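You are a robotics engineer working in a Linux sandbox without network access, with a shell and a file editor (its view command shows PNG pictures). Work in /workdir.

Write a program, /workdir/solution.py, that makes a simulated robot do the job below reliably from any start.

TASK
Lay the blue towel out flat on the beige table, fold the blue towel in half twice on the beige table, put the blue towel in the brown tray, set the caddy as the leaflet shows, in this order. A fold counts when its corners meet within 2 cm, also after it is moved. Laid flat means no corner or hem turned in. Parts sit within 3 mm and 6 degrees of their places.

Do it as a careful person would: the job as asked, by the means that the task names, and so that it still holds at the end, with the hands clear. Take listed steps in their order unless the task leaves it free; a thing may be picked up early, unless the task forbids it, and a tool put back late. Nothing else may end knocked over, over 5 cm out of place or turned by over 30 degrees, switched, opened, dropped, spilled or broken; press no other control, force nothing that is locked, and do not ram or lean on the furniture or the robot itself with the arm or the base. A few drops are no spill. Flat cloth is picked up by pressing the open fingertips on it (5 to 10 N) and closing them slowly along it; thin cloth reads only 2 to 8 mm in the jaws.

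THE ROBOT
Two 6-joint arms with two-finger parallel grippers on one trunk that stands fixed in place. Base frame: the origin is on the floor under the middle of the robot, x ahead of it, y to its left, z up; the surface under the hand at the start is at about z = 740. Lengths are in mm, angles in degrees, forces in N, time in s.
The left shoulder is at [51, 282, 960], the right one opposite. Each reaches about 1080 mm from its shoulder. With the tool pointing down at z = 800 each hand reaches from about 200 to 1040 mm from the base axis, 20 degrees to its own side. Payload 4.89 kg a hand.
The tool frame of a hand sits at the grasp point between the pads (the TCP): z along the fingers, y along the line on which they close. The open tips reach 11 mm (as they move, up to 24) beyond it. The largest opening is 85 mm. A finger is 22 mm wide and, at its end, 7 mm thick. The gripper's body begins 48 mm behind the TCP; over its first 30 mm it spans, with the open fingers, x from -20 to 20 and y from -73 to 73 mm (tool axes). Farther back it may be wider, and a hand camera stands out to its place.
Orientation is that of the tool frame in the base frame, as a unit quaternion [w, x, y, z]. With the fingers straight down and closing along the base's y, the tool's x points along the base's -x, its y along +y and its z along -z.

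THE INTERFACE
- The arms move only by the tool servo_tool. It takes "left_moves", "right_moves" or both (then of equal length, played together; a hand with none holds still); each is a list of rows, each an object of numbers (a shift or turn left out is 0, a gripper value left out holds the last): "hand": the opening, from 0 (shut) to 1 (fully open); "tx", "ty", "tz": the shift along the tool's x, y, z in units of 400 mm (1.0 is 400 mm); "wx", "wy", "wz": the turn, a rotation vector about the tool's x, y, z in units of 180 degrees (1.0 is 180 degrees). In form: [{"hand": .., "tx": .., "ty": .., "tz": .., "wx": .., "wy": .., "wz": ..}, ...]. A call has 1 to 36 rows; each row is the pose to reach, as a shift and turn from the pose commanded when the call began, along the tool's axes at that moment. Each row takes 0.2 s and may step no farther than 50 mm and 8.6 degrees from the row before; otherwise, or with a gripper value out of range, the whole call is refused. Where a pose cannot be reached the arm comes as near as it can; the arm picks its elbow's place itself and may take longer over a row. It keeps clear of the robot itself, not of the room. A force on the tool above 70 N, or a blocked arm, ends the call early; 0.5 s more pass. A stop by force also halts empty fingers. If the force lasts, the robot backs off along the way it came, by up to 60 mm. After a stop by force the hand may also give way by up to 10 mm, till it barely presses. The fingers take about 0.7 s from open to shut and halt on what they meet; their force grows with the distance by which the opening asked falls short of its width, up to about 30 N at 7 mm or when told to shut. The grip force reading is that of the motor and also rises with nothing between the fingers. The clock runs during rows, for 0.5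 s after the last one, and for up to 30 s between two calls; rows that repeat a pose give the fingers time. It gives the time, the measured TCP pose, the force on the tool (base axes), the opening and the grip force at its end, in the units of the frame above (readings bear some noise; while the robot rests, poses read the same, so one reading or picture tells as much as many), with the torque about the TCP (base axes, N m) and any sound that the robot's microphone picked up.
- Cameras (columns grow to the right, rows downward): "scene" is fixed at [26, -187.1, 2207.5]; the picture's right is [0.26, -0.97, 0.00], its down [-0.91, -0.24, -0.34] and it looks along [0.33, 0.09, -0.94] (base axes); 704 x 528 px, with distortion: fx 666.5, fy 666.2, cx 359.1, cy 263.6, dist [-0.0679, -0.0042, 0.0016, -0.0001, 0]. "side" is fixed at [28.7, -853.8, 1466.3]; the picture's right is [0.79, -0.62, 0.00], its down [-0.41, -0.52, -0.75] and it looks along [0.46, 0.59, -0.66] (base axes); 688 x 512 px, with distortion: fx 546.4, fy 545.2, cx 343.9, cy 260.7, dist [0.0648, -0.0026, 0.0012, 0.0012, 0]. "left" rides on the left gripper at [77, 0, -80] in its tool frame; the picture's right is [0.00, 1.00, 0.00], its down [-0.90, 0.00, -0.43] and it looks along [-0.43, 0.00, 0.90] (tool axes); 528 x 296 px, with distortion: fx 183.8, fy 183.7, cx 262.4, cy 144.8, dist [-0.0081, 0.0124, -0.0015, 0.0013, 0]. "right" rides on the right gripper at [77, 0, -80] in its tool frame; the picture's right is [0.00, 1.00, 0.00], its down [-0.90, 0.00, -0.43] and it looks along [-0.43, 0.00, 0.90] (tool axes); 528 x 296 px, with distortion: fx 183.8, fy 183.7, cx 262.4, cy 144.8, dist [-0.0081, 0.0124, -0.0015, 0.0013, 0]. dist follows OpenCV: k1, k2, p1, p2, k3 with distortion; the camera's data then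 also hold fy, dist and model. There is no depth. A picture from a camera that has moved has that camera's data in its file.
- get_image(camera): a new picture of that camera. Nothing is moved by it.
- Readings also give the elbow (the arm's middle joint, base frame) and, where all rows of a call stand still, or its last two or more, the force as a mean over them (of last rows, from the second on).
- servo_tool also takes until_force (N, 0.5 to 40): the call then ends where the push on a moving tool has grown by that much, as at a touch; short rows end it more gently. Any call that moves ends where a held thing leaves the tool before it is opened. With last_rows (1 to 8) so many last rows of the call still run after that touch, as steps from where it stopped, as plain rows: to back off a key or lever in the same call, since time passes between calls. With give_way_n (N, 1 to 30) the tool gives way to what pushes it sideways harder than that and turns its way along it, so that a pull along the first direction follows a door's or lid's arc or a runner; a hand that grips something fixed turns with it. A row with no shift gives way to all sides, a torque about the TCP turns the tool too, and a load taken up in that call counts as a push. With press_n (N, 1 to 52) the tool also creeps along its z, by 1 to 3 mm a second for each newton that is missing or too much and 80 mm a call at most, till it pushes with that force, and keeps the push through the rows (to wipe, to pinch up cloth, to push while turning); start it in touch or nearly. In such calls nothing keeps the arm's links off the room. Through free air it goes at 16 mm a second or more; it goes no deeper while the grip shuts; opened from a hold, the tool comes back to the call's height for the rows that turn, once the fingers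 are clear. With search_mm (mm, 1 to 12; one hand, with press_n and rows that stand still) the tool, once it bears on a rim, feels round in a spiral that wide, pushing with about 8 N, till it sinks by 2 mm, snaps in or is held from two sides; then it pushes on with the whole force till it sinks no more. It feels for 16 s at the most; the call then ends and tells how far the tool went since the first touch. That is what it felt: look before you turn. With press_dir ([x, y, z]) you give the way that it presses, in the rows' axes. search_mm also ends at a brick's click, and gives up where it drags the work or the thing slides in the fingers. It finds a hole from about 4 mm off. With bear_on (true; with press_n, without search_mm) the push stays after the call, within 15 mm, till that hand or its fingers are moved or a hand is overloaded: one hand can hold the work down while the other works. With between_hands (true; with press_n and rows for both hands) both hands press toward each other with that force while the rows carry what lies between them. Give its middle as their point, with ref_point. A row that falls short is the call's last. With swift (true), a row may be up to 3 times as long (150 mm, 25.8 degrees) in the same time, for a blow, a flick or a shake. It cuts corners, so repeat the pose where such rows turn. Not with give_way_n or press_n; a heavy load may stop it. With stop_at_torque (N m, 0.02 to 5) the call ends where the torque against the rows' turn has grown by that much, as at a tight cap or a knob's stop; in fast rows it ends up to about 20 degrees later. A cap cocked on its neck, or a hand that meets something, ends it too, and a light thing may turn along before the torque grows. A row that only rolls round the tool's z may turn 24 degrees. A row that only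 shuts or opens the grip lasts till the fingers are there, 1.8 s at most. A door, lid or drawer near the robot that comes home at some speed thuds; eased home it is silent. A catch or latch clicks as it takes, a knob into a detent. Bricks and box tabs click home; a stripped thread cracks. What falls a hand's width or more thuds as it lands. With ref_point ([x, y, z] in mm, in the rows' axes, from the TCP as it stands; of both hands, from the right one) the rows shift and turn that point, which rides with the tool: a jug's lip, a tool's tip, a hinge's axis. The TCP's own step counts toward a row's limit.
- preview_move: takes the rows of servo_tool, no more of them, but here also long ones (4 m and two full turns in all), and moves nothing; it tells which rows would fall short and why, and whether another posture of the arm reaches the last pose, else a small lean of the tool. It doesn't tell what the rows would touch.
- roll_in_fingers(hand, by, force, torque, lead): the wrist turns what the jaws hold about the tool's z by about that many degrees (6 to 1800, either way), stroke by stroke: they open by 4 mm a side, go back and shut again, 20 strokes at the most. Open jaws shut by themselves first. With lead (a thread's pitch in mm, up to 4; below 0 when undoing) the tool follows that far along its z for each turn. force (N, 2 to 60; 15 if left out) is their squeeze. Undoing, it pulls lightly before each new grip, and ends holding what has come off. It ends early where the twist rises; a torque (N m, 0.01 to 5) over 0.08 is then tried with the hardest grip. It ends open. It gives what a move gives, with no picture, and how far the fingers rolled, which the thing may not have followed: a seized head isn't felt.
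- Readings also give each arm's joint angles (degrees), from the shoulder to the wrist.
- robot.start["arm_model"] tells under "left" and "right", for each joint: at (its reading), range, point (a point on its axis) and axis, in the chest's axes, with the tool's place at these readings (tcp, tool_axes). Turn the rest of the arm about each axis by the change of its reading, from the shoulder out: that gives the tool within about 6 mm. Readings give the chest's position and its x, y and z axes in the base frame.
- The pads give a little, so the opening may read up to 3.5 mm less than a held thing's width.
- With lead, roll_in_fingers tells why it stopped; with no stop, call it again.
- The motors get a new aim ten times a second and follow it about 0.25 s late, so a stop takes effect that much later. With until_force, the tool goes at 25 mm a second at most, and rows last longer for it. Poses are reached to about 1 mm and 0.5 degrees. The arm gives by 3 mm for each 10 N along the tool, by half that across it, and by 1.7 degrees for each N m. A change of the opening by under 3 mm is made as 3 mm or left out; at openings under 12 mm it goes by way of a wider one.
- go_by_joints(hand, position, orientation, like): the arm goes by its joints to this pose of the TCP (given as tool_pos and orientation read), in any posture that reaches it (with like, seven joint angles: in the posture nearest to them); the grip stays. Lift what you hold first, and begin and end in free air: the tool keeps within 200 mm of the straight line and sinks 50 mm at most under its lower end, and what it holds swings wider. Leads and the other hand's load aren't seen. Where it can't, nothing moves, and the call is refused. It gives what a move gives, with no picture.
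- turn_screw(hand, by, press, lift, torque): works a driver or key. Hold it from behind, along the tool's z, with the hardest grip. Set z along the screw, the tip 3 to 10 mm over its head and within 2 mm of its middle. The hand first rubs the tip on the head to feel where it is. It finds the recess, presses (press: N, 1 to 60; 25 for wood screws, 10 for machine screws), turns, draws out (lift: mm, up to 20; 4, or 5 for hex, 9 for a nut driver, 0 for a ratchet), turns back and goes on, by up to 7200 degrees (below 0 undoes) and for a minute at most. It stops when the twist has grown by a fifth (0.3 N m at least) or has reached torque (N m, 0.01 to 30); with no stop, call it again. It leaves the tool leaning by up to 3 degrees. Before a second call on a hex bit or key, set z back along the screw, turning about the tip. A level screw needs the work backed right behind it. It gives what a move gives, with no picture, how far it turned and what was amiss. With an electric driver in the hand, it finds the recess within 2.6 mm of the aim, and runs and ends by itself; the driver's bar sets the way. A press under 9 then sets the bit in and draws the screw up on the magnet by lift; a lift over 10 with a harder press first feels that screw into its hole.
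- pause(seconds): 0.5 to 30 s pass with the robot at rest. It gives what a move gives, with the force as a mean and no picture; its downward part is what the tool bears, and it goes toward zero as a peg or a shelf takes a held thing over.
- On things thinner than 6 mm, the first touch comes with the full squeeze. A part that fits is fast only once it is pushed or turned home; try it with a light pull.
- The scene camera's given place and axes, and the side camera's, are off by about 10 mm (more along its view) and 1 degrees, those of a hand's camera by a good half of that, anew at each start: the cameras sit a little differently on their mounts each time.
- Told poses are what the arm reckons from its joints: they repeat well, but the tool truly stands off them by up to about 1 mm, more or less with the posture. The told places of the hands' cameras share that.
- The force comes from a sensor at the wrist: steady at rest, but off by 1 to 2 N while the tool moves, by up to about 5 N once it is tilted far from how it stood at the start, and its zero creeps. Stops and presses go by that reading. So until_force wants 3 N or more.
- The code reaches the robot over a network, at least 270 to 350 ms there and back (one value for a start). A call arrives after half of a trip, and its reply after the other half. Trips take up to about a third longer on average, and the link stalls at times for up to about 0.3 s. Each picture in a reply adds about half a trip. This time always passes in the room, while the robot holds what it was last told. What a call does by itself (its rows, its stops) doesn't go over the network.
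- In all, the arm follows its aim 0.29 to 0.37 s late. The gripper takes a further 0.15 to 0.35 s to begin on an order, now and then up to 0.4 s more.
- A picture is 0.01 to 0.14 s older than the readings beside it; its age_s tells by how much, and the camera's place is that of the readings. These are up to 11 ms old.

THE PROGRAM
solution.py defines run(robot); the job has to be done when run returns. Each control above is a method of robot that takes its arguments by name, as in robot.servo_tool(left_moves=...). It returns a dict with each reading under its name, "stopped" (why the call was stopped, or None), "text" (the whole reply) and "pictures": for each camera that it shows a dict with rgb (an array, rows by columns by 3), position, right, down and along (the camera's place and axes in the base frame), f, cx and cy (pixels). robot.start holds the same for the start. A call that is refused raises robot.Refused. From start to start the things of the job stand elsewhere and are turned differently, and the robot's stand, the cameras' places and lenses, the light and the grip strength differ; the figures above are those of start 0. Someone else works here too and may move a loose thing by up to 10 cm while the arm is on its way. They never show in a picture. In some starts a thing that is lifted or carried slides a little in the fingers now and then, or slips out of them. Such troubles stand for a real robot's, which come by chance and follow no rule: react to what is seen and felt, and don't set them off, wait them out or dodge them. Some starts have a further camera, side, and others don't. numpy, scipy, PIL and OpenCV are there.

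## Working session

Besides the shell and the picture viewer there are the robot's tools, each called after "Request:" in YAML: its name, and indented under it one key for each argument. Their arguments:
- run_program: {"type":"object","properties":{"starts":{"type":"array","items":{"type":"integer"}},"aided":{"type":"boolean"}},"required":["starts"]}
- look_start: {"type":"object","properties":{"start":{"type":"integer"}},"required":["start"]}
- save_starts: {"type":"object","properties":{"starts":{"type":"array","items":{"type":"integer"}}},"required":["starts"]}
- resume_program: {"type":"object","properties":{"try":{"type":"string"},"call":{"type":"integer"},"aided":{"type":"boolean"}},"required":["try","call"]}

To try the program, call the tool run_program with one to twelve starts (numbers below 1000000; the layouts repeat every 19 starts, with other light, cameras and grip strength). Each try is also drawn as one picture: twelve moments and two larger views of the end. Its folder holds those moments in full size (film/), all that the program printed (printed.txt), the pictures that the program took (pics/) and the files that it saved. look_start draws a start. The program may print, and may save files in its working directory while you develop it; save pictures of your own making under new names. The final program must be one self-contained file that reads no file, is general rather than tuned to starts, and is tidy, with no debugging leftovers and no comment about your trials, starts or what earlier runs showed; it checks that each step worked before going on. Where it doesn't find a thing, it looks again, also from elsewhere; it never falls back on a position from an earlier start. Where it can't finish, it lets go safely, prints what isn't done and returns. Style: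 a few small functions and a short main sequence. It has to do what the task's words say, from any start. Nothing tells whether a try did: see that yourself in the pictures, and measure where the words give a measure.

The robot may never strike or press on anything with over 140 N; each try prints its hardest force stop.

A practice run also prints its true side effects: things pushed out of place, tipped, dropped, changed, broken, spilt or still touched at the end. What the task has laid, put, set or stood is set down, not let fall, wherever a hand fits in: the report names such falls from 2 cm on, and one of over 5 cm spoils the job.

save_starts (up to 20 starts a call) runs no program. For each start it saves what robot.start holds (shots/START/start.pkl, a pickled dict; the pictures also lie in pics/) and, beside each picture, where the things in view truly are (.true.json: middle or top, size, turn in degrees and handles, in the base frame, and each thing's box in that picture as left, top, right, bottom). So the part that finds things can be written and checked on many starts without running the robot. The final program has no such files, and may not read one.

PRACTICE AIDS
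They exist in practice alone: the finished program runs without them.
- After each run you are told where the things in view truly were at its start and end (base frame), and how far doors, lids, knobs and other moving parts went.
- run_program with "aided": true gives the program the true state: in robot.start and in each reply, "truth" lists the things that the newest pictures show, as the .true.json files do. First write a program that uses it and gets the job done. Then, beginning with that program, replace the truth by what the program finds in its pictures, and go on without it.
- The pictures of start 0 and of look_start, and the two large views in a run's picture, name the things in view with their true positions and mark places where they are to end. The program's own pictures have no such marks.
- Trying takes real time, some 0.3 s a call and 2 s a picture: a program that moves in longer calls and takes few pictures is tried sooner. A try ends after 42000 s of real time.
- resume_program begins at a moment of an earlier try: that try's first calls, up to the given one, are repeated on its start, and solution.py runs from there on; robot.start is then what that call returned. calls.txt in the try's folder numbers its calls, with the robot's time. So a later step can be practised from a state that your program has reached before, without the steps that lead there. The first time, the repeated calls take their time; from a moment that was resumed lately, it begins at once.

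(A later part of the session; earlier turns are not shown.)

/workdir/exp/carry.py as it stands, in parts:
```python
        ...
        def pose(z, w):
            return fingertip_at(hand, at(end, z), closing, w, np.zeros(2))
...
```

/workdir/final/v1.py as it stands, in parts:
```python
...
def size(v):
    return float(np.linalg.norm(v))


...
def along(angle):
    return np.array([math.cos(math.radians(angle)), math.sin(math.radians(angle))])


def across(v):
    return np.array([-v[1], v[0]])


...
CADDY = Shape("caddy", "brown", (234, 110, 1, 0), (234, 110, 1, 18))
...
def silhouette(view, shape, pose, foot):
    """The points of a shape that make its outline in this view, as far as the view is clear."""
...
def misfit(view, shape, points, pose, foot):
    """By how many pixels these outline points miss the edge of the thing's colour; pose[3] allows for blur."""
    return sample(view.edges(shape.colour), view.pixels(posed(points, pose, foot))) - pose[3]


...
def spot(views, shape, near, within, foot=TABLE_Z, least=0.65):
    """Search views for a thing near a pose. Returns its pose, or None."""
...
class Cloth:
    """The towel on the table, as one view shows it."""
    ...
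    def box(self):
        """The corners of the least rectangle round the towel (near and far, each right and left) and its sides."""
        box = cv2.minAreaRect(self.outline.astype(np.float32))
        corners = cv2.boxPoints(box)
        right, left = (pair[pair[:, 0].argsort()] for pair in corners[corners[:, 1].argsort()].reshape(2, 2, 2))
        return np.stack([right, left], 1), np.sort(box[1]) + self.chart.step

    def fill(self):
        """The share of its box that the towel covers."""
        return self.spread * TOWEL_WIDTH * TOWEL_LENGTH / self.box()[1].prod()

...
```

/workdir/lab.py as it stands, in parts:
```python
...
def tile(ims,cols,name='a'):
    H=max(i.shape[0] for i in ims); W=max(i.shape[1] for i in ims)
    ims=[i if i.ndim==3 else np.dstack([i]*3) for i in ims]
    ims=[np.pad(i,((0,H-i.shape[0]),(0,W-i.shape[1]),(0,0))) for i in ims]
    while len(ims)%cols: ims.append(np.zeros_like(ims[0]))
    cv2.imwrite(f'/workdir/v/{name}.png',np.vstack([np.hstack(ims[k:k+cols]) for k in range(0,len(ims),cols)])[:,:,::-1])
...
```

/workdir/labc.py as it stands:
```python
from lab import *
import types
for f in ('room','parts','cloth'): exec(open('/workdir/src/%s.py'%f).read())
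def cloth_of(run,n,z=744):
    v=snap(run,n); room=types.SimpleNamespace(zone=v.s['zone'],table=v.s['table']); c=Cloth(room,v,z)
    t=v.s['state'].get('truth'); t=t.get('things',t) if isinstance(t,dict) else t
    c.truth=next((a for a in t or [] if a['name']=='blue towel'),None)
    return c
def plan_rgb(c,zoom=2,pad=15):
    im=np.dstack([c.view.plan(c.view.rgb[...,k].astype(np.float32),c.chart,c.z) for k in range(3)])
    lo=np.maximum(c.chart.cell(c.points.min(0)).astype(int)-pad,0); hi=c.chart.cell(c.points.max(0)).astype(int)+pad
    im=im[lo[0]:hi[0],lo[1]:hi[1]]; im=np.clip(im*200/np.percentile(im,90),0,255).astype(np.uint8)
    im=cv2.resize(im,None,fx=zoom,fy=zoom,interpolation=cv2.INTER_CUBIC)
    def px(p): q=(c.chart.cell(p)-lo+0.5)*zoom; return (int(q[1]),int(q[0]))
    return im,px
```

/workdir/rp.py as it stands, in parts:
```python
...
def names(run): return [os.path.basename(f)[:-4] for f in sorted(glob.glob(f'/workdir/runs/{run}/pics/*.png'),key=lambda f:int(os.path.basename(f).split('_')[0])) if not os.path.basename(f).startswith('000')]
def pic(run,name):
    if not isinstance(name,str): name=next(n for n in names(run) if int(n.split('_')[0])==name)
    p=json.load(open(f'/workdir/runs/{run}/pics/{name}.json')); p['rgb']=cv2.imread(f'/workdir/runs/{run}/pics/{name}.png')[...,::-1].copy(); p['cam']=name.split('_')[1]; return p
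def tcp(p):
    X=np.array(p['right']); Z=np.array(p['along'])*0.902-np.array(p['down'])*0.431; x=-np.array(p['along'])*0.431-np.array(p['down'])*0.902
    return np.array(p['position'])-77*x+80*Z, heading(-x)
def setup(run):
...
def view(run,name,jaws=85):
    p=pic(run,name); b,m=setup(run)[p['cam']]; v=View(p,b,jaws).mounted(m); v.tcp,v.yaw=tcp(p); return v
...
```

View /workdir/v/a.png

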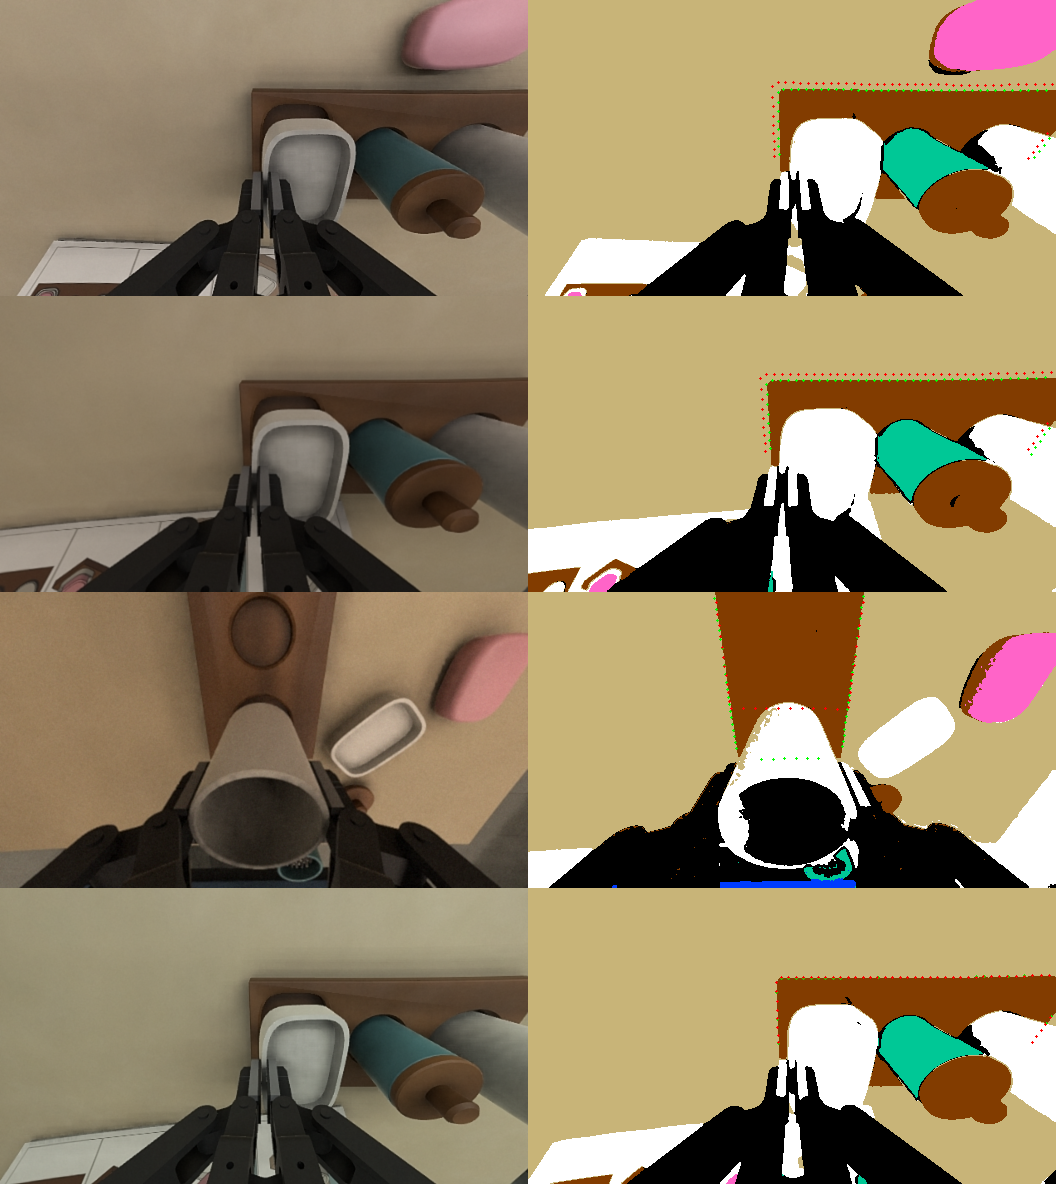

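```bash
cd /workdir; cat > an2.py <<'E'
from rp import *
def share(v,pose,tol=3.0):
    p=np.r_[pose[:3],0]; g=np.abs(misfit(v,CADDY,silhouette(v,CADDY,p,740),p,740)); return np.mean(g<tol) if len(g) else 0
R={}
def add(nm,v,cad):
    ac=np.r_[across(along(cad[2])),0]; al=np.r_[along(cad[2]),0]
    R.setdefault(nm,[]).append([share(v,cad+d) for d in (0*ac,ac,-ac,2*ac,-2*ac,5*ac,-5*ac,20*ac,-20*ac,20*al,-20*al,np.array([0,0,6.]))])
for k in range(114,126):
    run='034_start%d'%k; ns=names(run); tc=setup(run)['table'].mean(0); cad=np.array([*(tc+(-40,365)),90.])
    last=max(i for i,n in enumerate(ns) if n.endswith('right')) if k!=118 else len(ns)-30
    for n in ns[last+1:]:
        if not n.endswith('left'): continue
        t,y=tcp(pic(run,n))
        if abs(t[2]-940)<3 and size(t[:2]-cad[:2])<20 and abs(y)<2:
            v=view(run,n); p=spot([v],CADDY,cad,160); cad=p if p is not None else cad
        elif t[2]<895 and size((t[:2]-cad[:2])*(2,0.5))<62 and (abs(y-cad[2])<2 or abs(y+90-cad[2])<2):
            nm='dish' if abs(y)<20 else {854:'mug',842:'jar',886:'lid'}.get(min((854,842,886,827),key=lambda z:abs(z-t[2])),'soap')
            add(nm,view(run,n,{'mug':56,'jar':48,'lid':15,'dish':4,'soap':73}[nm]),cad)
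print('      0   +1  -1  +2  -2  +5  -5  +20 -20 al+ al- turn')
for nm,r in R.items(): print(nm,len(r),'\n min',np.min(r,0),'\n max',np.max(r,0))
E
python3 an2.py
```

```text
      0   +1  -1  +2  -2  +5  -5  +20 -20 al+ al- turn
mug 13 
 min [0.86 0.86 0.8  0.66 0.63 0.   0.   0.04 0.02 0.84 0.82 0.3 ] 
 max [0.89 0.89 0.89 0.89 0.88 0.14 0.04 0.08 0.06 0.87 0.88 0.44]
jar 12 
 min [0.82 0.83 0.8  0.53 0.33 0.   0.   0.   0.   0.52 0.84 0.24] 
 max [0.89 0.89 0.87 0.89 0.85 0.31 0.31 0.28 0.27 0.56 0.86 0.38]
lid 12 
 min [0.98 0.98 0.98 0.76 0.94 0.02 0.02 0.02 0.02 0.63 0.94 0.41] 
 max [1.   1.   1.   1.   1.   0.4  0.52 0.4  0.28 0.67 0.98 0.52]
dish 27 
 min [0.9  0.9  0.9  0.22 0.6  0.17 0.17 0.16 0.12 0.76 0.61 0.19] 
 max [1.   1.   1.   0.98 1.   0.24 0.23 0.28 0.38 0.85 0.74 0.33]
soap 12 
 min [0.74 0.73 0.73 0.74 0.61 0.51 0.48 0.38 0.39 0.37 0.26 0.34] 
 max [1.   1.   1.   1.   0.89 0.72 0.73 0.56 0.57 0.55 0.49 0.48]
```

```bash
cd /workdir; python3 - <<'E'
from rp import *
ims=[]
for k in range(114,126):
    run='034_start%d'%k; ns=[n for n in names(run) if n[-4:] in('left','ight')]; tray=setup(run)['table'].mean(0)+(-160,-380)
    c=[n for n in ns if size(tcp(pic(run,n))[0][:2]-tray)<170 and tcp(pic(run,n))[0][2]<850]
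    n=c[-1]; m=ns[ns.index(n)-1]; v=view(run,m)
    room=types.SimpleNamespace(zone=tray,table=setup(run)['table']); cl=Cloth(room,v,756); im,px=plan_rgb(cl,3,8)
    print(k,m,n,cl.box()[1],'%.3f %.3f'%(cl.fill(),cl.spread))
    a=np.zeros((420,400,3),np.uint8); im=im[:420,:400]; a[:im.shape[0],:im.shape[1]]=im
    cv2.putText(a,str(k),(5,20),0,0.7,(255,0,0),2); ims.append(a[:,:300])
tile(ims,6)
E
```

```text
114 304_right 306_right [148.75 231.48] 0.923 0.259
115 651_right 654_right [149.15 243.12] 0.906 0.268
116 255_right 257_right [150. 222.] 0.893 0.242
117 259_right 262_right [150.69 230.45] 0.933 0.264
118 695_right 697_right [151.11 236.89] 0.919 0.268
119 399_right 401_right [148. 244.] 0.930 0.273
120 234_right 236_right [152.77 234.28] 0.902 0.263
121 1109_right 1111_right [151.28 251.34] 0.912 0.282
122 283_right 285_right [148.99 236.88] 0.898 0.258
123 399_right 401_right [149.18 219.  ] 0.895 0.238
124 623_right 625_right [150.35 235.03] 0.916 0.264
125 959_right 961_right [158.17 218.23] 0.854 0.240
```

View /workdir/v/a.png

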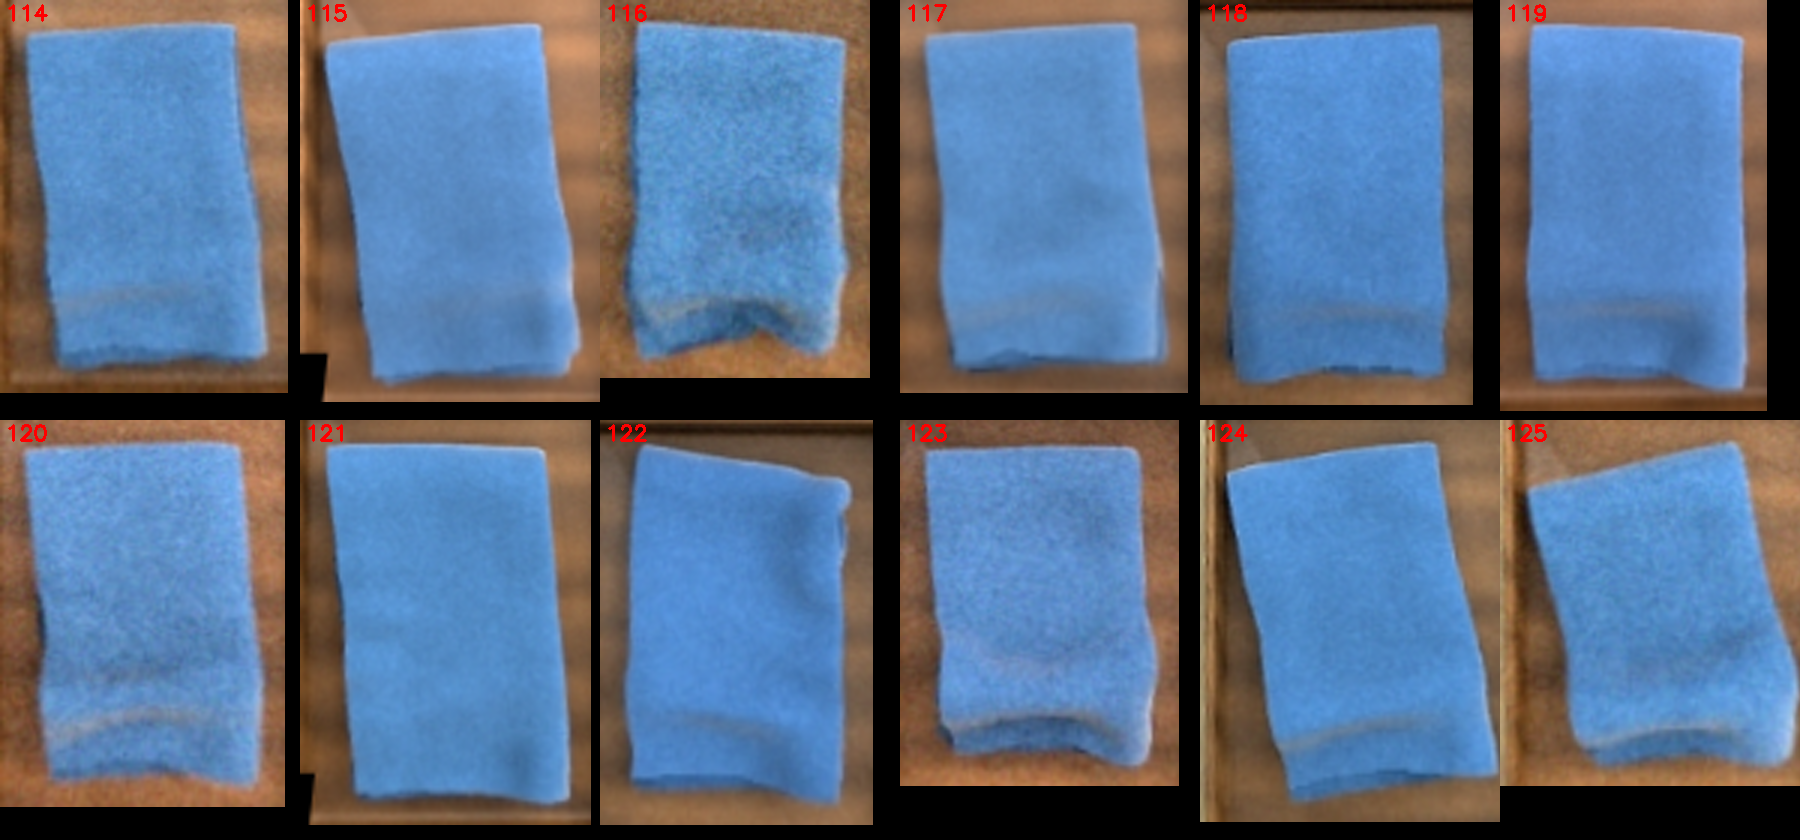

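```bash
cd /workdir && ls && wc -l src/*.py solution.py && cat src/parts.py
```

```text
__pycache__
an1.py
an2.py
ca.py
cb.py
cl.py
cm.py
cons.py
ct.py
cz.py
depth.py
err9.pkl
err9b.pkl
exp
final
fl.py
ga.py
gb.py
hd.py
hs.py
hv.py
kin.py
lab.py
labc.py
lg.sh
lint.py
m1.py
m2.py
m3.py
mk.sh
mkall.sh
mkfinal.py
mkresume.py
mock.py
moved.py
nf.py
pics
pk.py
reg.py
rp.py
runs
seq.py
shots
show.py
shut.py
solution.py
src
src_ctx4
src_ctx5
src_ctx6
src_ctx7
src_ctx8
src_ctx9
start0
su.py
t.py
t1.py
t2.py
t3.py
t4.py
t5.py
t6.py
t7.py
t8.py
tl.sh
tr.py
truth.pkl
v
   204 src/base.py
    38 src/calib.py
    38 src/calib_klt.py
   108 src/cloth.py
    59 src/dev.py
   273 src/fold.py
    29 src/main.py
   238 src/parts.py
   145 src/room.py
   128 src/shapes.py
    19 src/top.py
   245 src/towel.py
   116 src/view.py
    42 src/view_old.py
  1447 solution.py
  3129 total


# ---------------------------------------------------------------- the caddy's parts

# span: what the jaws close on; tips: the fingertips' height above the foot; turn: the hand's yaw from the part's
# length; side: how far to the hand's left the part's middle lies; play: how much wider the jaws open.
Grip = namedtuple("Grip", "span tips turn side play")
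GRIPS = {MUG: Grip(56, 48, 0, 0, 20), JAR: Grip(48, 34, 0, 0, 20), LID: Grip(15, 15, 0, 0, 20),
         DISH: Grip(4, 13, 0, 27, 20), SOAP: Grip(73, 13, 90, 0, 12)}
ANY_YAW = np.arange(-90, 91, 15)
SEAT_DEPTH = 10.0
# A part is carried this much higher over other things than over the table, in case it slides down in the fingers.
SLIDE = 20.0


def hand_place(shape, pose, yaw):
    return pose[:2] - across(along(yaw)) * GRIPS[shape].side


def hand_height(shape, foot):
    return foot + GRIPS[shape].tips + tip_reach(GRIPS[shape].span)


def relief(room, without):
    """A chart of the table's left side, and how high things stand at and close around its places."""
    chart = Chart(room.post("left"), 600, 3.0)
    heights = np.full(chart.grid.shape[:2], TABLE_Z)
    for shape in {CADDY, *PARTS} - {without}:
        outline = cv2.convexHull(chart.cell(footprint(room, shape))[:, ::-1].round().astype(np.int32))
        heights = np.maximum(heights, cv2.fillConvexPoly(np.zeros_like(heights), outline, room.feet[shape] + shape.height))
    return chart, ndimage.grey_dilation(heights, 5)


def hand_points(shape, play):
    """The underside of fingers and knuckles, from the foot of the part between them."""
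    grip = GRIPS[shape]
    jaw = (grip.span + play) / 2
    return np.concatenate([lifted(np.mgrid[-x:x:5j, -y:y:15j].reshape(2, -1).T - (0, grip.side), z)
                           for x, y, z in ((11, jaw + 8, grip.tips), (20, jaw + 33, grip.tips + 25))])


def roomy_yaw(room, shape, place, yaws, wish):
    """Of these yaws, one that leaves the fingers room round a part at this place, and is near the wished one."""
    chart, heights = relief(room, shape)

    def cost(yaw):
        points = posed(hand_points(shape, GRIPS[shape].play), at(place, yaw), room.feet[shape])
        return np.sum(chart.read(heights, points) > points[:, 2]) + abs(yaw - wish) / 100
    return min((yaw for yaw in yaws if abs(yaw) <= 120), key=cost)


def best_yaw(room, shape, wish):
    """The yaw with which to take a part."""
    pose = room.poses[shape]
    return roomy_yaw(room, shape, pose, ANY_YAW if shape.round else wrap(pose[2] + GRIPS[shape].turn + np.array([0, 180])), wish)


def pick(room, shape, wish):
    """Take a part with the left hand."""
    rig, grip, room.sag = room.rig, GRIPS[shape], 0.0
    for _ in range(5):
        yaw = best_yaw(room, shape, wish)
        pose, foot = room.locate("left", shape, yaw, room.feet[shape] + shape.height + 80), room.feet[shape]
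        yaw = best_yaw(room, shape, yaw)
        place = hand_place(shape, pose, yaw)
        rig.go("left", at(place, foot + shape.height + 32), yaw, np.zeros(2), grip.span + grip.play, hold=1)
        if is_gone(room.look("left"), shape, pose, foot):
            continue
        if not rig.go("left", at(place, hand_height(shape, foot)), until_force=6):
            rig.go("left", width=grip.span + 4, jaw_speed=50)
            rig.go("left", width=max(grip.span - 12, 0))
            say(rig, "grip " + shape.name, ["left"])
            if holds(rig, shape):
                return
            rig.go("left", width=grip.span + grip.play)
        say(rig, "nogrip %.1f" % hand_height(shape, foot), ["left"])
        rig.go("left", at(place, foot + shape.height + 80))
    raise Trouble(f"the {shape.name} could not be gripped")


def holds(rig, shape):
    return max(GRIPS[shape].span - 6, 1.5) < rig.width("left") < GRIPS[shape].span + 4


def low_way(room, shape, start, end):
    """The way between two poses (x, y, yaw) that keeps a part lowest, as poses and heights of its foot."""
    chart, heights = relief(room, shape)
    heights += SLIDE * (heights > TABLE_Z)
    body = lifted(posed(shape.points, (0, 0, GRIPS[shape].turn), 0)[:, :2], 0)
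    bulk, ways = np.r_[body, body / 2, hand_points(shape, 0) + UP * SLIDE], []
    for shift in itertools.product(range(-120, 121, 30), repeat=2):
        via = (start + end) / 2 + at(shift, 0)
        over_table = np.all(via[:2] > room.table[0] + 50) and np.all(via[:2] < (room.poses[CADDY][0] + 30, room.table[1, 1] - 50))
        if not any(shift) or over_table and via[1] > min(start[1], end[1]) and 330 < distance("left", via) < 880:
            poses = np.r_[np.linspace(start, via, 12, endpoint=False), np.linspace(via, end, 13)]
            points = np.array([posed(bulk, pose, 0) for pose in poses])
            feet = ndimage.maximum_filter1d((chart.read(heights, points) - points[..., 2]).max(1), 3) + 10
            ways.append((np.sum((feet - TABLE_Z) ** 2) * (size((via - start)[:2]) + size((end - via)[:2])), poses, feet))
    return min(ways, key=lambda way: way[0])[1:]


def carry(room, shape, target, yaw):
    """Bring the held part over its target. Returns whether it arrived there in the hand."""
    rig = room.rig
    poses, feet = low_way(room, shape, held_pose(rig, shape), at(target, yaw))
    path = [Pose(at(hand_place(shape, pose, pose[2]), hand_height(shape, foot + room.sag)), pose[2])
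            for pose, foot in zip(poses, feet)]
    print("CARRY", shape.name, poses[12], (feet - TABLE_Z).round())
    return not rig.move({"left": path}, speed=120, hold=1) and holds(rig, shape)


def held_pose(rig, shape):
    """Where the part in the left hand is, and the hand's yaw."""
    aim = rig.aim["left"]
    return at(aim.pos[:2] + across(along(aim.yaw)) * GRIPS[shape].side, aim.yaw)


def lower(room, shape, foot):
    """Lower the held part till it touches. Returns by how much its foot then stands above this height."""
    rig = room.rig
    rest = at(rig.aim["left"].pos, hand_height(shape, foot))
    rig.go("left", at(rest, min(rest[2] + 24 + SLIDE + room.sag, rig.aim["left"].pos[2])), speed=120)
    rig.go("left", rest - UP * 6, speed=20, until_force=4)
    say(rig, "down %.1f" % (rig.position("left")[2] - rest[2]), ["left"])
    return rig.position("left")[2] - rest[2]


def insert(room, shape, foot):
    """Lower the held part into its seat, and feel for that if it stops on the rim. Returns whether it is in."""
    rig, gap = room.rig, lower(room, shape, foot)
    if 3.5 < gap < SEAT_DEPTH + 4 and shape is not SOAP:
        rig.go("left", hold=2, press_n=8, search_mm=5)
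        gap = rig.position("left")[2] - hand_height(shape, foot)
        say(rig, "sought %.1f" % gap, ["left"])
    room.sag = max(gap, 0)
    return gap < 3.5


def release(room, shape, pose, foot):
    rig = room.rig
    rig.go("left", width=min(GRIPS[shape].span + 12, OPEN), jaw_speed=60, hold=1)
    rig.go("left", at(rig.aim["left"].pos, max(foot + shape.height + 80, rig.aim["left"].pos[2])), speed=150)
    room.poses[shape], room.feet[shape] = pose, foot


def set_down(room, shape, pose, yaw):
    """Stand the held part on the table; if it has left the hand, note where that was."""
    if holds(room.rig, shape) and carry(room, shape, pose, yaw):
        lower(room, shape, TABLE_Z)
    release(room, shape, at(held_pose(room.rig, shape), pose[2]), TABLE_Z)


def zone_border(room, shape):
    """The least y at which a part is out of the way of the towel and of the hands that work on it."""
    return room.zone[1] + (355 if shape.height > 40 else 325)


def parking_place(room, shape):
    """The roomiest spot of bare table beyond the towel's zone that the left arm reaches well."""
    view = next(room.overviews("left"))
    chart = Chart(room.post("left"), 400, 5.0)
    bare = view.plan(view.masks["beige"], chart, TABLE_Z) > 0.5
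    x, y = np.moveaxis(chart.grid, -1, 0)
    gaps = ndimage.distance_transform_edt(bare | (y < zone_border(room, shape) - 20)) * chart.step
    reach = np.linalg.norm(chart.grid - ARM_BASE["left"], axis=-1)
    fits = (y > zone_border(room, shape) + 10 + shape.length / 2) & (x < back_limit(room)) & (reach > 310) & (reach < 850)
    merit = np.where(fits, np.minimum(gaps, 75) - np.linalg.norm(chart.grid - room.poses[shape][:2], axis=-1) / 100, 0)
    if merit.max() < shape.length / 2:
        raise Trouble(f"there is no room to put the {shape.name} aside")
    return chart.place(np.unravel_index(merit.argmax(), merit.shape))


def clear_the_zone(room):
    """Put the parts that stand in the towel's way aside."""
    for shape in PARTS * 3:
        if footprint(room, shape)[:, 1].min() < zone_border(room, shape):
            place = parking_place(room, shape)
            pick(room, shape, 0)
            yaw = roomy_yaw(room, shape, place, ANY_YAW, room.rig.aim["left"].yaw)
            set_down(room, shape, at(place, yaw - GRIPS[shape].turn), yaw)


def seat(room, shape):
    """Where the leaflet puts a part: its pose, the height of its foot, and the yaw of the hand that sets it."""
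    caddy, floor = room.poses[CADDY], TABLE_Z + CADDY.height - SEAT_DEPTH
    yaw = wrap(caddy[2])
    offset = {MUG: MUG_SEAT, JAR: JAR_SEAT, LID: JAR_SEAT, DISH: DISH_SEAT, SOAP: DISH_SEAT}[shape]
    foot = floor + {LID: JAR.height - 7, SOAP: 12}.get(shape, 0)
    return at(caddy[:2] + along(yaw) * offset, yaw - 90), foot, yaw - 90 * (shape is DISH)


def caddy_stands(room):
    """Whether the caddy's long sides are still where they were last seen."""
    view, old = room.look("left"), room.poses[CADDY]
    new = fit(view, CADDY, old, TABLE_Z)
    print("HOVER", new[:3] - old, agreement(view, CADDY, new, TABLE_Z))
    shift, turn = (new[:2] - old[:2]) @ across(along(old[2])), new[2] - old[2]
    return agreement(view, CADDY, new, TABLE_Z) > 0.2 and abs(shift) < 3 and abs(turn) < 2


def is_seated(room, shape):
    """Look at the caddy, and tell whether the part sits in its place."""
    room.locate("left", CADDY, 0, 940)
    target, foot, _ = seat(room, shape)
    view = room.look_from("left", target, 940, 0)
    if shape is LID:
        print("SET lid", np.mean(view.masks["brown"][covered(view, LID, target, foot) > 0]))
        return np.mean(view.masks["brown"][covered(view, LID, target, foot) > 0]) > 0.8
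    pose = spot([view], shape, target, 20, foot)
    print("SET", shape.name, "off", pose is not None and (pose - target).round(1), spot.share, "target", target.round(1), truth(room.rig, TRUE[shape.name]), truth(room.rig, TRUE["caddy"]))
    return pose is not None and size((pose - target)[:2]) < 3 and (shape.round or abs(pose[2] - target[2]) < 5)


def set_part(room, shape):
    """Put a part in its place in the caddy; if it doesn't go in, stand it back and take it anew."""
    for _ in range(6):
        target, foot, yaw = seat(room, shape)
        pick(room, shape, yaw)
        origin, origin_yaw = room.poses[shape], room.rig.aim["left"].yaw
        if carry(room, shape, target, yaw) and caddy_stands(room) and insert(room, shape, foot):
            release(room, shape, target, foot)
        else:
            set_down(room, shape, origin, origin_yaw)
        if is_seated(room, shape):
            room.poses[shape], room.feet[shape], _ = seat(room, shape)
            return
    raise Trouble(f"the {shape.name} could not be set in its place")


def set_caddy(room):
    """Set the parts in the leaflet's order, and see that the topmost ones have stayed in their places."""
    room.stand_by("right")
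    room.locate("left", CADDY, 0, 940)
    for shape in PARTS:
        set_part(room, shape)
    for shape in (MUG, LID, SOAP):
        if not is_seated(room, shape):
            set_part(room, shape)
```

```bash
cd /workdir && cat src/fold.py src/main.py
```

```text
# ---------------------------------------------------------------- seeing the layers

# The towel folded twice: where its corners meet, and the ways from there along its length and its width.
Packet = namedtuple("Packet", "corner inward aside")
STRIP_SIDES, PACKET_SIDES = (143, 474), (147, 234)


def edge_beyond(view, place, way, band, z):
    """How far beyond a place the towel ends along a way, over a band that runs sideways from that place."""
    steps = np.arange(-55, 55, 0.5)
    lanes = place + steps[:, None, None] * way + np.linspace(0.2, 1, 15)[:, None] * band
    blue = sample(view.masks["blue"], view.pixels(lifted(lanes, z))) > 0.5
    edge = np.median(np.where(blue, steps[:, None], -99).max(0))
    if abs(edge) > 53:
        raise Trouble("the fold is not where it should be")
    return edge


def hem_depth(view, place, inward, side, z):
    """How far inward of a place the top layer's hem passes. It shows as the innermost sharp step to darker cloth."""
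    depths, lanes, slopes = np.arange(34, -22, -0.5), np.linspace(5, 30, 14), np.linspace(-0.3, 0.3, 13)
    pixels = view.pixels(lifted(place + np.add.outer(depths, np.outer(slopes, lanes))[..., None] * inward + lanes[:, None] * side, z))
    light = np.log(sample(view.rgb[..., 2], pixels) + 2) - np.clip(sample(view.edges("blue"), pixels) + 0.5, 0, 1)
    sharp = ndimage.gaussian_filter1d(light, 6, 0, 1) - ndimage.gaussian_filter1d(light, 2, 0, 1)
    steps = np.clip(sharp, -0.025, 0.04).mean(2).max(1)
    return depths[np.argmax((steps == ndimage.maximum_filter1d(steps, 9)) & (steps >= min(steps.max(), 0.014)))]


def layer_corners(room, hand, place, inward, aside, layers):
    """Look straight down on a corner of the folded towel. Returns the top layer's corner and the two outermost ones."""
    z, inwards = TABLE_Z + 6 * layers, np.array([inward, aside])
    cloth = Cloth(room, room.look_from(hand, place + aside * 68 + inward * 8, z + 65, heading(aside)), z - layers * 2)
    top = place = cloth.corner(place, inwards)
    for ways in (inwards, inwards[::-1]) * 2:
        top = top + ways[0] * hem_depth(cloth.view, top, *ways, z)
    rim = cloth.view.on_level(np.argwhere((np.abs(cloth.view.edges("blue")) < 0.6) * cloth.view.clear)[:, ::-1], cloth.z)
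    rim = rim[np.argsort(np.linalg.norm(rim - place, axis=1))[:150]]
    seen = np.array([top, *rim[np.argmin(rim @ inwards.T @ [[2.2, 1], [1, 2.2]], 0)]])
    print("LAYERS", layers, hand, "seen", seen.round(1).tolist(), "in", inwards.round(3).tolist(), corners_now(room.rig))
    return seen


def hem_gap(room, hand, turn):
    """How far apart two corners lie after the first fold. A hidden lower corner is taken to lie where last seen."""
    top, *outer = layer_corners(room, hand, turn.corner, -turn.way, turn.aside, 2)
    gap = max(size(place - top) for place in outer)
    print("GAP1", hand, "%.1f %.1f" % (gap, size(turn.corner - top)))
    return gap if gap > 6 else size(turn.corner - top)


def see_folded(room, place, z, layers, sides):
    """Look at the folded towel, which must have the outline that it has when its corners meet."""
    cloth = see_towel(room, place, z, 3 * layers + 1)
    print("OBLONG?", cloth.box()[1], "%.3f" % cloth.fill(), cloth.corners().reshape(4, 2).round().tolist())
    if np.any(np.abs(cloth.box()[1] - sides) > 24) or cloth.fill() < 0.82:
        raise Trouble("the folded towel is askew")
    return cloth


def see_packet(room, guess, layers):
    """Look at the towel folded twice. Returns it as a packet and as cloth, and how far apart its corners lie."""
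    middle = guess.corner + np.array(PACKET_SIDES) / 2 @ (guess.aside, guess.inward)
    cloth, hand = see_folded(room, middle, 990, layers, PACKET_SIDES), room.nearer_hand(middle)
    corners = cloth.corners()
    index = min(np.ndindex(2, 2), key=lambda index: size(corners[index] - guess.corner))
    packet = Packet(corners[index], *sorted(sides_from(corners, *index), key=lambda way: way @ guess.aside))
    gap = spatial.distance.pdist(layer_corners(room, hand, *packet, layers)).max()
    print("GAP2", hand, "%.1f" % gap, corners_now(room.rig))
    return packet, cloth, gap


# ---------------------------------------------------------------- folding the towel

# For an edge of so many layers: how far in it is pinched, and how far from its corner; how far its corner comes to
# lie beyond the fingertips and beside them once it is let go; how much higher than half its way it is swung.
Edge = namedtuple("Edge", "layers depth shift flap side slack")
HEM, STRIP_END = Edge(1, 41, 28, 45.5, 23.5, 8), Edge(2, 48, 47, 41, 44.5, 13)
STRIP_WIDTH = 139.0
# The second fold makes the inner layers creep out by twice this, so the first one lays its hem this far aside.
CREEP = 12.0
END = {"right": 0, "left": 1}
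# A pinched edge on its way from start to end, near the corner that it is to meet; aside leads along the edge.
Turn = namedtuple("Turn", "start end corner way aside slack")


def pinch_edge(room, hand, corner, inward, aside, edge):
    """Pinch all layers of an edge, with the camera over their corner. Returns where the inner finger has pinned them."""
    shift = aside * edge.shift
    place = pinch(room, hand, corner + shift, inward, heading(aside), edge.depth, edge.layers,
                  lambda cloth: cloth.corner(corner, (inward, aside)) + shift)
    return place + inward * edge.depth


def leading(hand, place, z, way, lean, width=0):
    """The pose that has the lower fingertip over a place, with the fingers leaning along their way."""
    return fingertip_at(hand, at(place, z), -way * np.sign(lean), width, way * lean)


def swing(hand, turn, z, lean):
    """The poses that carry a pinched edge over a peak, where the cloth hangs straight down to its crease."""
    stride = turn.end - turn.start
    peak, ahead = TABLE_Z + size(stride) / 2 + turn.slack, turn.way * (turn.slack - 5)
    return [leading(hand, turn.start + stride * run + ahead * up, z + (peak - z) * up, turn.way, 15 + (lean - 15) * run)
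            for run, up in ((0.25, 0.5), (0.5, 1), (0.78, 0.55), (1, 0))]


def lay_edges(rig, spots, z, lean):
    """Open the hands at their (place, way) with the lower finger standing still, and draw them off the edge."""
    haul(rig, {hand: [leading(hand, place, z, way, lean)] for hand, (place, way) in spots.items()}, speed=60, hold=1)
    say(rig, "low %d" % lean, spots)
    peek(rig, "low", [*spots][-1])
    rig.move({hand: [leading(hand, place, z, way, lean, w) for w in np.linspace(17, 72 if lean > 0 else 45, 7 if lean > 0 else 4)]
              for hand, (place, way) in spots.items()}, hold=2)
    way_out = ((0, 10), (30, 18), (35, 80)) if lean > 0 else ((42, 30), (50, 90))
    rig.move({hand: [Pose(rig.aim[hand].pos + at(way * run, up)) for run, up in way_out] for hand, (_, way) in spots.items()}, speed=70)


def follow(view, turn, z):
    """The turn, shifted along with the lower corner as this view shows it."""
    corner = turn.corner + turn.way * edge_beyond(view, turn.corner, turn.way, turn.aside * 22, z)
    slid = corner - turn.aside * edge_beyond(view, corner, -turn.aside, -turn.way * 20, z) - turn.corner
    return turn._replace(start=turn.start + slid, end=turn.end + slid, corner=turn.corner + slid)


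def close_in(room, turns, edge, z, lean):
    """Bring the held edge over the lower corners, which slide easily. Returns the turns, and how taut each fold is."""
    for again in (True, True, True, False):
        views = {hand: room.look(hand) for hand in turns}
        turns, old = {hand: follow(views[hand], turn, TABLE_Z + 3 * edge.layers) for hand, turn in turns.items()}, turns
        slid = {hand: turns[hand].corner - old[hand].corner for hand in turns}
        print("FOLLOW", edge.layers, {h: (slid[h].round(1).tolist(), t.corner.round(1).tolist(), t.end.round(1).tolist()) for h, t in turns.items()}, corners_now(room.rig))
        if not again or max(map(size, slid.values())) < 2.6:
            break
        haul(room.rig, {hand: [leading(hand, turn.end, z, turn.way, lean)] for hand, turn in turns.items()}, speed=60, hold=1)
    if edge is HEM:
        return turns, {hand: edge_beyond(views[hand], turn.corner - turn.way * STRIP_WIDTH, -turn.way, turn.aside * 35, TABLE_Z + 6)
                       for hand, turn in turns.items()}
    return turns, {hand: 12 * (slid[hand] @ turn.way > 2.6) for hand, turn in turns.items()}


def turn_over(room, turns, edge, lean):
    """Swing the pinched edge over, anew if its crease lies wrong, and lay it down. Returns the turns as they ended."""
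    z, back = TABLE_Z + 8 + 12 * edge.layers, dict.fromkeys(turns, [])
    for again in (True, True, False):
        haul(room.rig, {hand: back[hand] + swing(hand, turn, z, lean) for hand, turn in turns.items()}, speed=120, hold=1)
        turns, taut = close_in(room, turns, edge, z, lean)
        print("TAUT", edge.layers, {h: float(t) for h, t in taut.items()}, [float(t.slack) for t in turns.values()])
        if not again or all(-6 <= excess <= 4.5 for excess in taut.values()):
            break
        back = {hand: swing(hand, turn, z, lean)[2:0:-1] for hand, turn in turns.items()}
        turns = {hand: turn._replace(slack=turn.slack + 0.8 * np.clip(taut[hand], -15, 15)) for hand, turn in turns.items()}
    lay_edges(room.rig, {hand: (turn.end, turn.way) for hand, turn in turns.items()}, TABLE_Z + 8 + 8 * edge.layers, lean)
    return turns


def fold_lengthwise(room, corners, toward):
    """Lay the far hem on the near one with both hands, a little toward one hand's side. Returns the strip's corners."""
    turns = {}
    for hand in HANDS:
        (aside, way), near, ahead = sides_from(corners, 1, END[hand]), corners[0, END[hand]], SIDE[hand] * SIDE[toward]
        start = pinch_edge(room, hand, corners[1, END[hand]], way, aside, HEM)
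        turns[hand] = Turn(start, near + aside * (HEM.side - ahead * CREEP) - way * (HEM.flap - ahead * 3), near, way, aside, HEM.slack)
    turns = turn_over(room, turns, HEM, 15)
    room.open_corner = turns[toward].corner
    if any(hem_gap(room, hand, turn) > 18.5 for hand, turn in turns.items()):
        raise Trouble("the corners of the first fold don't meet")
    return see_folded(room, (3 * corners[0] + corners[1]).mean(0) / 4, 1030, 2, STRIP_SIDES).corners()


def fold_across(room, corners, hand):
    """Lay the strip's other end on the one on this hand's side. Returns the packet."""
    way, aside = sides_from(corners, 0, END[OTHER[hand]])
    slide = -way * np.clip(80 - clearance(room, corners[0, END[hand]] + aside * 58), 0, 60)
    room.stand_by(OTHER[hand])
    start = pinch_edge(room, hand, corners[0, END[OTHER[hand]]], way, aside, STRIP_END) + slide
    haul(room.rig, {hand: [leading(hand, start, TABLE_Z + 22, way, 15)]})
    corner = corners[0, END[hand]] + slide
    turn = Turn(start, corner + aside * STRIP_END.side - way * STRIP_END.flap, corner, way, aside, STRIP_END.slack)
    corner = room.open_corner = turn_over(room, {hand: turn}, STRIP_END, -35)[hand].corner
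    packet, _, gap = see_packet(room, Packet(corner, -way, aside), 4)
    if gap > 17.5:
        raise Trouble("the corners of the second fold don't meet")
    return packet


def fold_twice(room, corners):
    hand = min(HANDS, key=lambda hand: max(distance(hand, corner) for corner in corners[0]) + 60 * SIDE[hand])
    return fold_across(room, fold_lengthwise(room, corners, hand), hand)


# ---------------------------------------------------------------- putting the towel in the tray

# Where the inner finger stands on the packet to lift it: how far inward of its corners, and how far aside.
PIN = np.array([107.0, 55.0])
# The fingertips' way into the tray, as (run from its middle, height over its floor, lean). It lays the folded end
# first and goes back at the last, so that the loose end is not tucked under.
LANDING = ((-121, 135, 0), (-95, 112, 10), (-20, 70, 35), (8, 55, 35), (-17, 28, 35), (-17, 28, 0))
TRAY_FLOOR = TABLE_Z + 5


def spread_loop(rig, hand, pin, inward, drag):
    """Press the pinched loop down, open the jaws along it with the inner finger standing, and drag it smooth."""
    rig.move({hand: [fingertip_at(hand, at(pin, TABLE_Z + 7), inward, 0, np.zeros(2))]}, speed=30, until_force=3.5)
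    z = rig.aim[hand].pos[2] - tip_reach(0)
    say(rig, "pressed %.1f" % z, [hand])
    opening = [fingertip_at(hand, at(pin, z), inward, width, np.zeros(2)) for width in np.linspace(20, OPEN, 5)]
    rig.move({hand: opening}, speed=22, press_n=4)
    peek(rig, "opened", hand)
    rig.go(hand, rig.aim[hand].pos - at(inward, 0) * drag, speed=30, press_n=4)
    rig.go(hand, rig.aim[hand].pos + UP * 70, speed=70)


def grip_packet(room, hand, packet):
    """Pinch a loop of all the packet's layers from above, near its loose end. Returns where the inner finger stood."""
    corner, inward, aside = packet
    for _ in range(3):
        cloth = Cloth(room, room.look_from(hand, corner + aside * 58 + inward * 30, TRAVEL_Z, heading(aside)), TABLE_Z + 13)
        corner = cloth.corner(corner, (inward, aside))
        pin = corner + PIN @ (inward, aside)
        closing = [fingertip_at(hand, at(pin, TABLE_Z + 13), inward, width, np.zeros(2)) for width in np.linspace(OPEN, 30, 4)]
        gather(room.rig, hand, *closing)
        if room.rig.width(hand) > 15:
            return pin
        spread_loop(room.rig, hand, pin, inward, 0)
    raise Trouble("the fingers don't catch all layers of the folded towel")


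def lay_in_tray(room, hand, packet):
    """Lift the packet, turn it, and lay it lengthwise in the tray. Returns how it should lie there."""
    rig, way = room.rig, along(wrap(room.poses[TRAY][2], 180))
    start, turn = grip_packet(room, hand, packet), wrap(heading(-way) - heading(packet.inward))
    aside = along(heading(packet.aside) + turn)
    lane = room.poses[TRAY][:2] + aside * (PIN[1] - STRIP_WIDTH / 2)
    haul(rig, {hand: [*(upright(start + packet.inward * run, z) for run, z in ((10, 850), (45, 945))),
                      upright(lane + way * LANDING[0][0], 945, rig.aim[hand].yaw + turn)]}, hold=4)
    peek(rig, "hung", hand)
    path = [fingertip_at(hand, at(lane + way * run, TRAY_FLOOR + z), way, 0, way * lean) for run, z, lean in LANDING]
    haul(rig, {hand: path[:4]}, speed=90, hold=3)
    peek(rig, "over", hand)
    haul(rig, {hand: path[4:]}, speed=50, hold=1)
    peek(rig, "low", hand)
    spread_loop(rig, hand, lane + way * LANDING[-1][0], -way, 32)
    room.open_corner = lane + way * (LANDING[-1][0] + 32 + PIN[0]) - aside * PIN[1]
    return Packet(room.open_corner, -way, aside)


def put_in_tray(room, packet):
    """Put the packet in the tray, and see that it lies clear of the walls with the corners of its layers showing."""
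    room.stand_by("left")
    tray = room.locate("right", TRAY, 0, 1100)
    hand = room.nearer_hand(packet.corner, tray + (100, 0, 0))
    room.stand_by(OTHER[hand])
    print("CARRY (0) t=%.0f" % room.rig.state["time"], corners_now(room.rig))
    _, cloth, gap = see_packet(room, lay_in_tray(room, hand, packet), 5)
    print("CARRIED", corners_now(room.rig))
    room.poses[TRAY] = fit(cloth.view, TRAY, tray, TABLE_Z)[:3]
    print("IN TRAY", room.poses[TRAY], max(gap_to(room, TRAY, place) for place in cloth.outline))
    if not 4.5 < gap < 18 or max(gap_to(room, TRAY, place) for place in cloth.outline) > -5:
        raise Trouble("the towel doesn't lie neatly in the tray")


def stow_towel(room):
    """Lay the towel flat, fold it twice and put it in the tray; if a step goes wrong, begin again."""
    for _ in range(9):
        print("ROUND t=%.0f" % room.rig.state["time"])
        corners = lay_flat(room)
        try:
            return put_in_tray(room, fold_twice(room, corners))
        except Trouble as trouble:
            put_down(room, trouble)
    raise Trouble("the towel could not be folded and put in the tray")


# ---------------------------------------------------------------- the job

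def leave(room):
    """Set down whatever a hand still holds, and take both hands clear."""
    rig = room.rig
    for hand in HANDS:
        if rig.width(hand) > rig.aim[hand].width + 1.5:
            rig.go(hand, at(rig.aim[hand].pos, TABLE_Z + 30), speed=50, until_force=5)
            rig.go(hand, width=OPEN, hold=1)
    for hand in HANDS * (room.table is not None):
        with contextlib.suppress(Trouble):
            room.stand_by(hand)


def run(robot):
    room = Room(robot)
    steps = {survey: "finding the things", clear_the_zone: "making room for the towel",
             stow_towel: "folding the towel and putting it in the tray", set_caddy: "setting the caddy"}
    try:
        for step in list(steps):
            step(room)
            print("DONE", steps[step], "t=%.0f" % room.rig.state["time"], corners_now(room.rig))
            del steps[step]
        print("The job is done.")
    except Trouble as trouble:
        print(f"Stopped, as {trouble}. Not done: {', '.join(steps.values())}.")
    leave(room)
```

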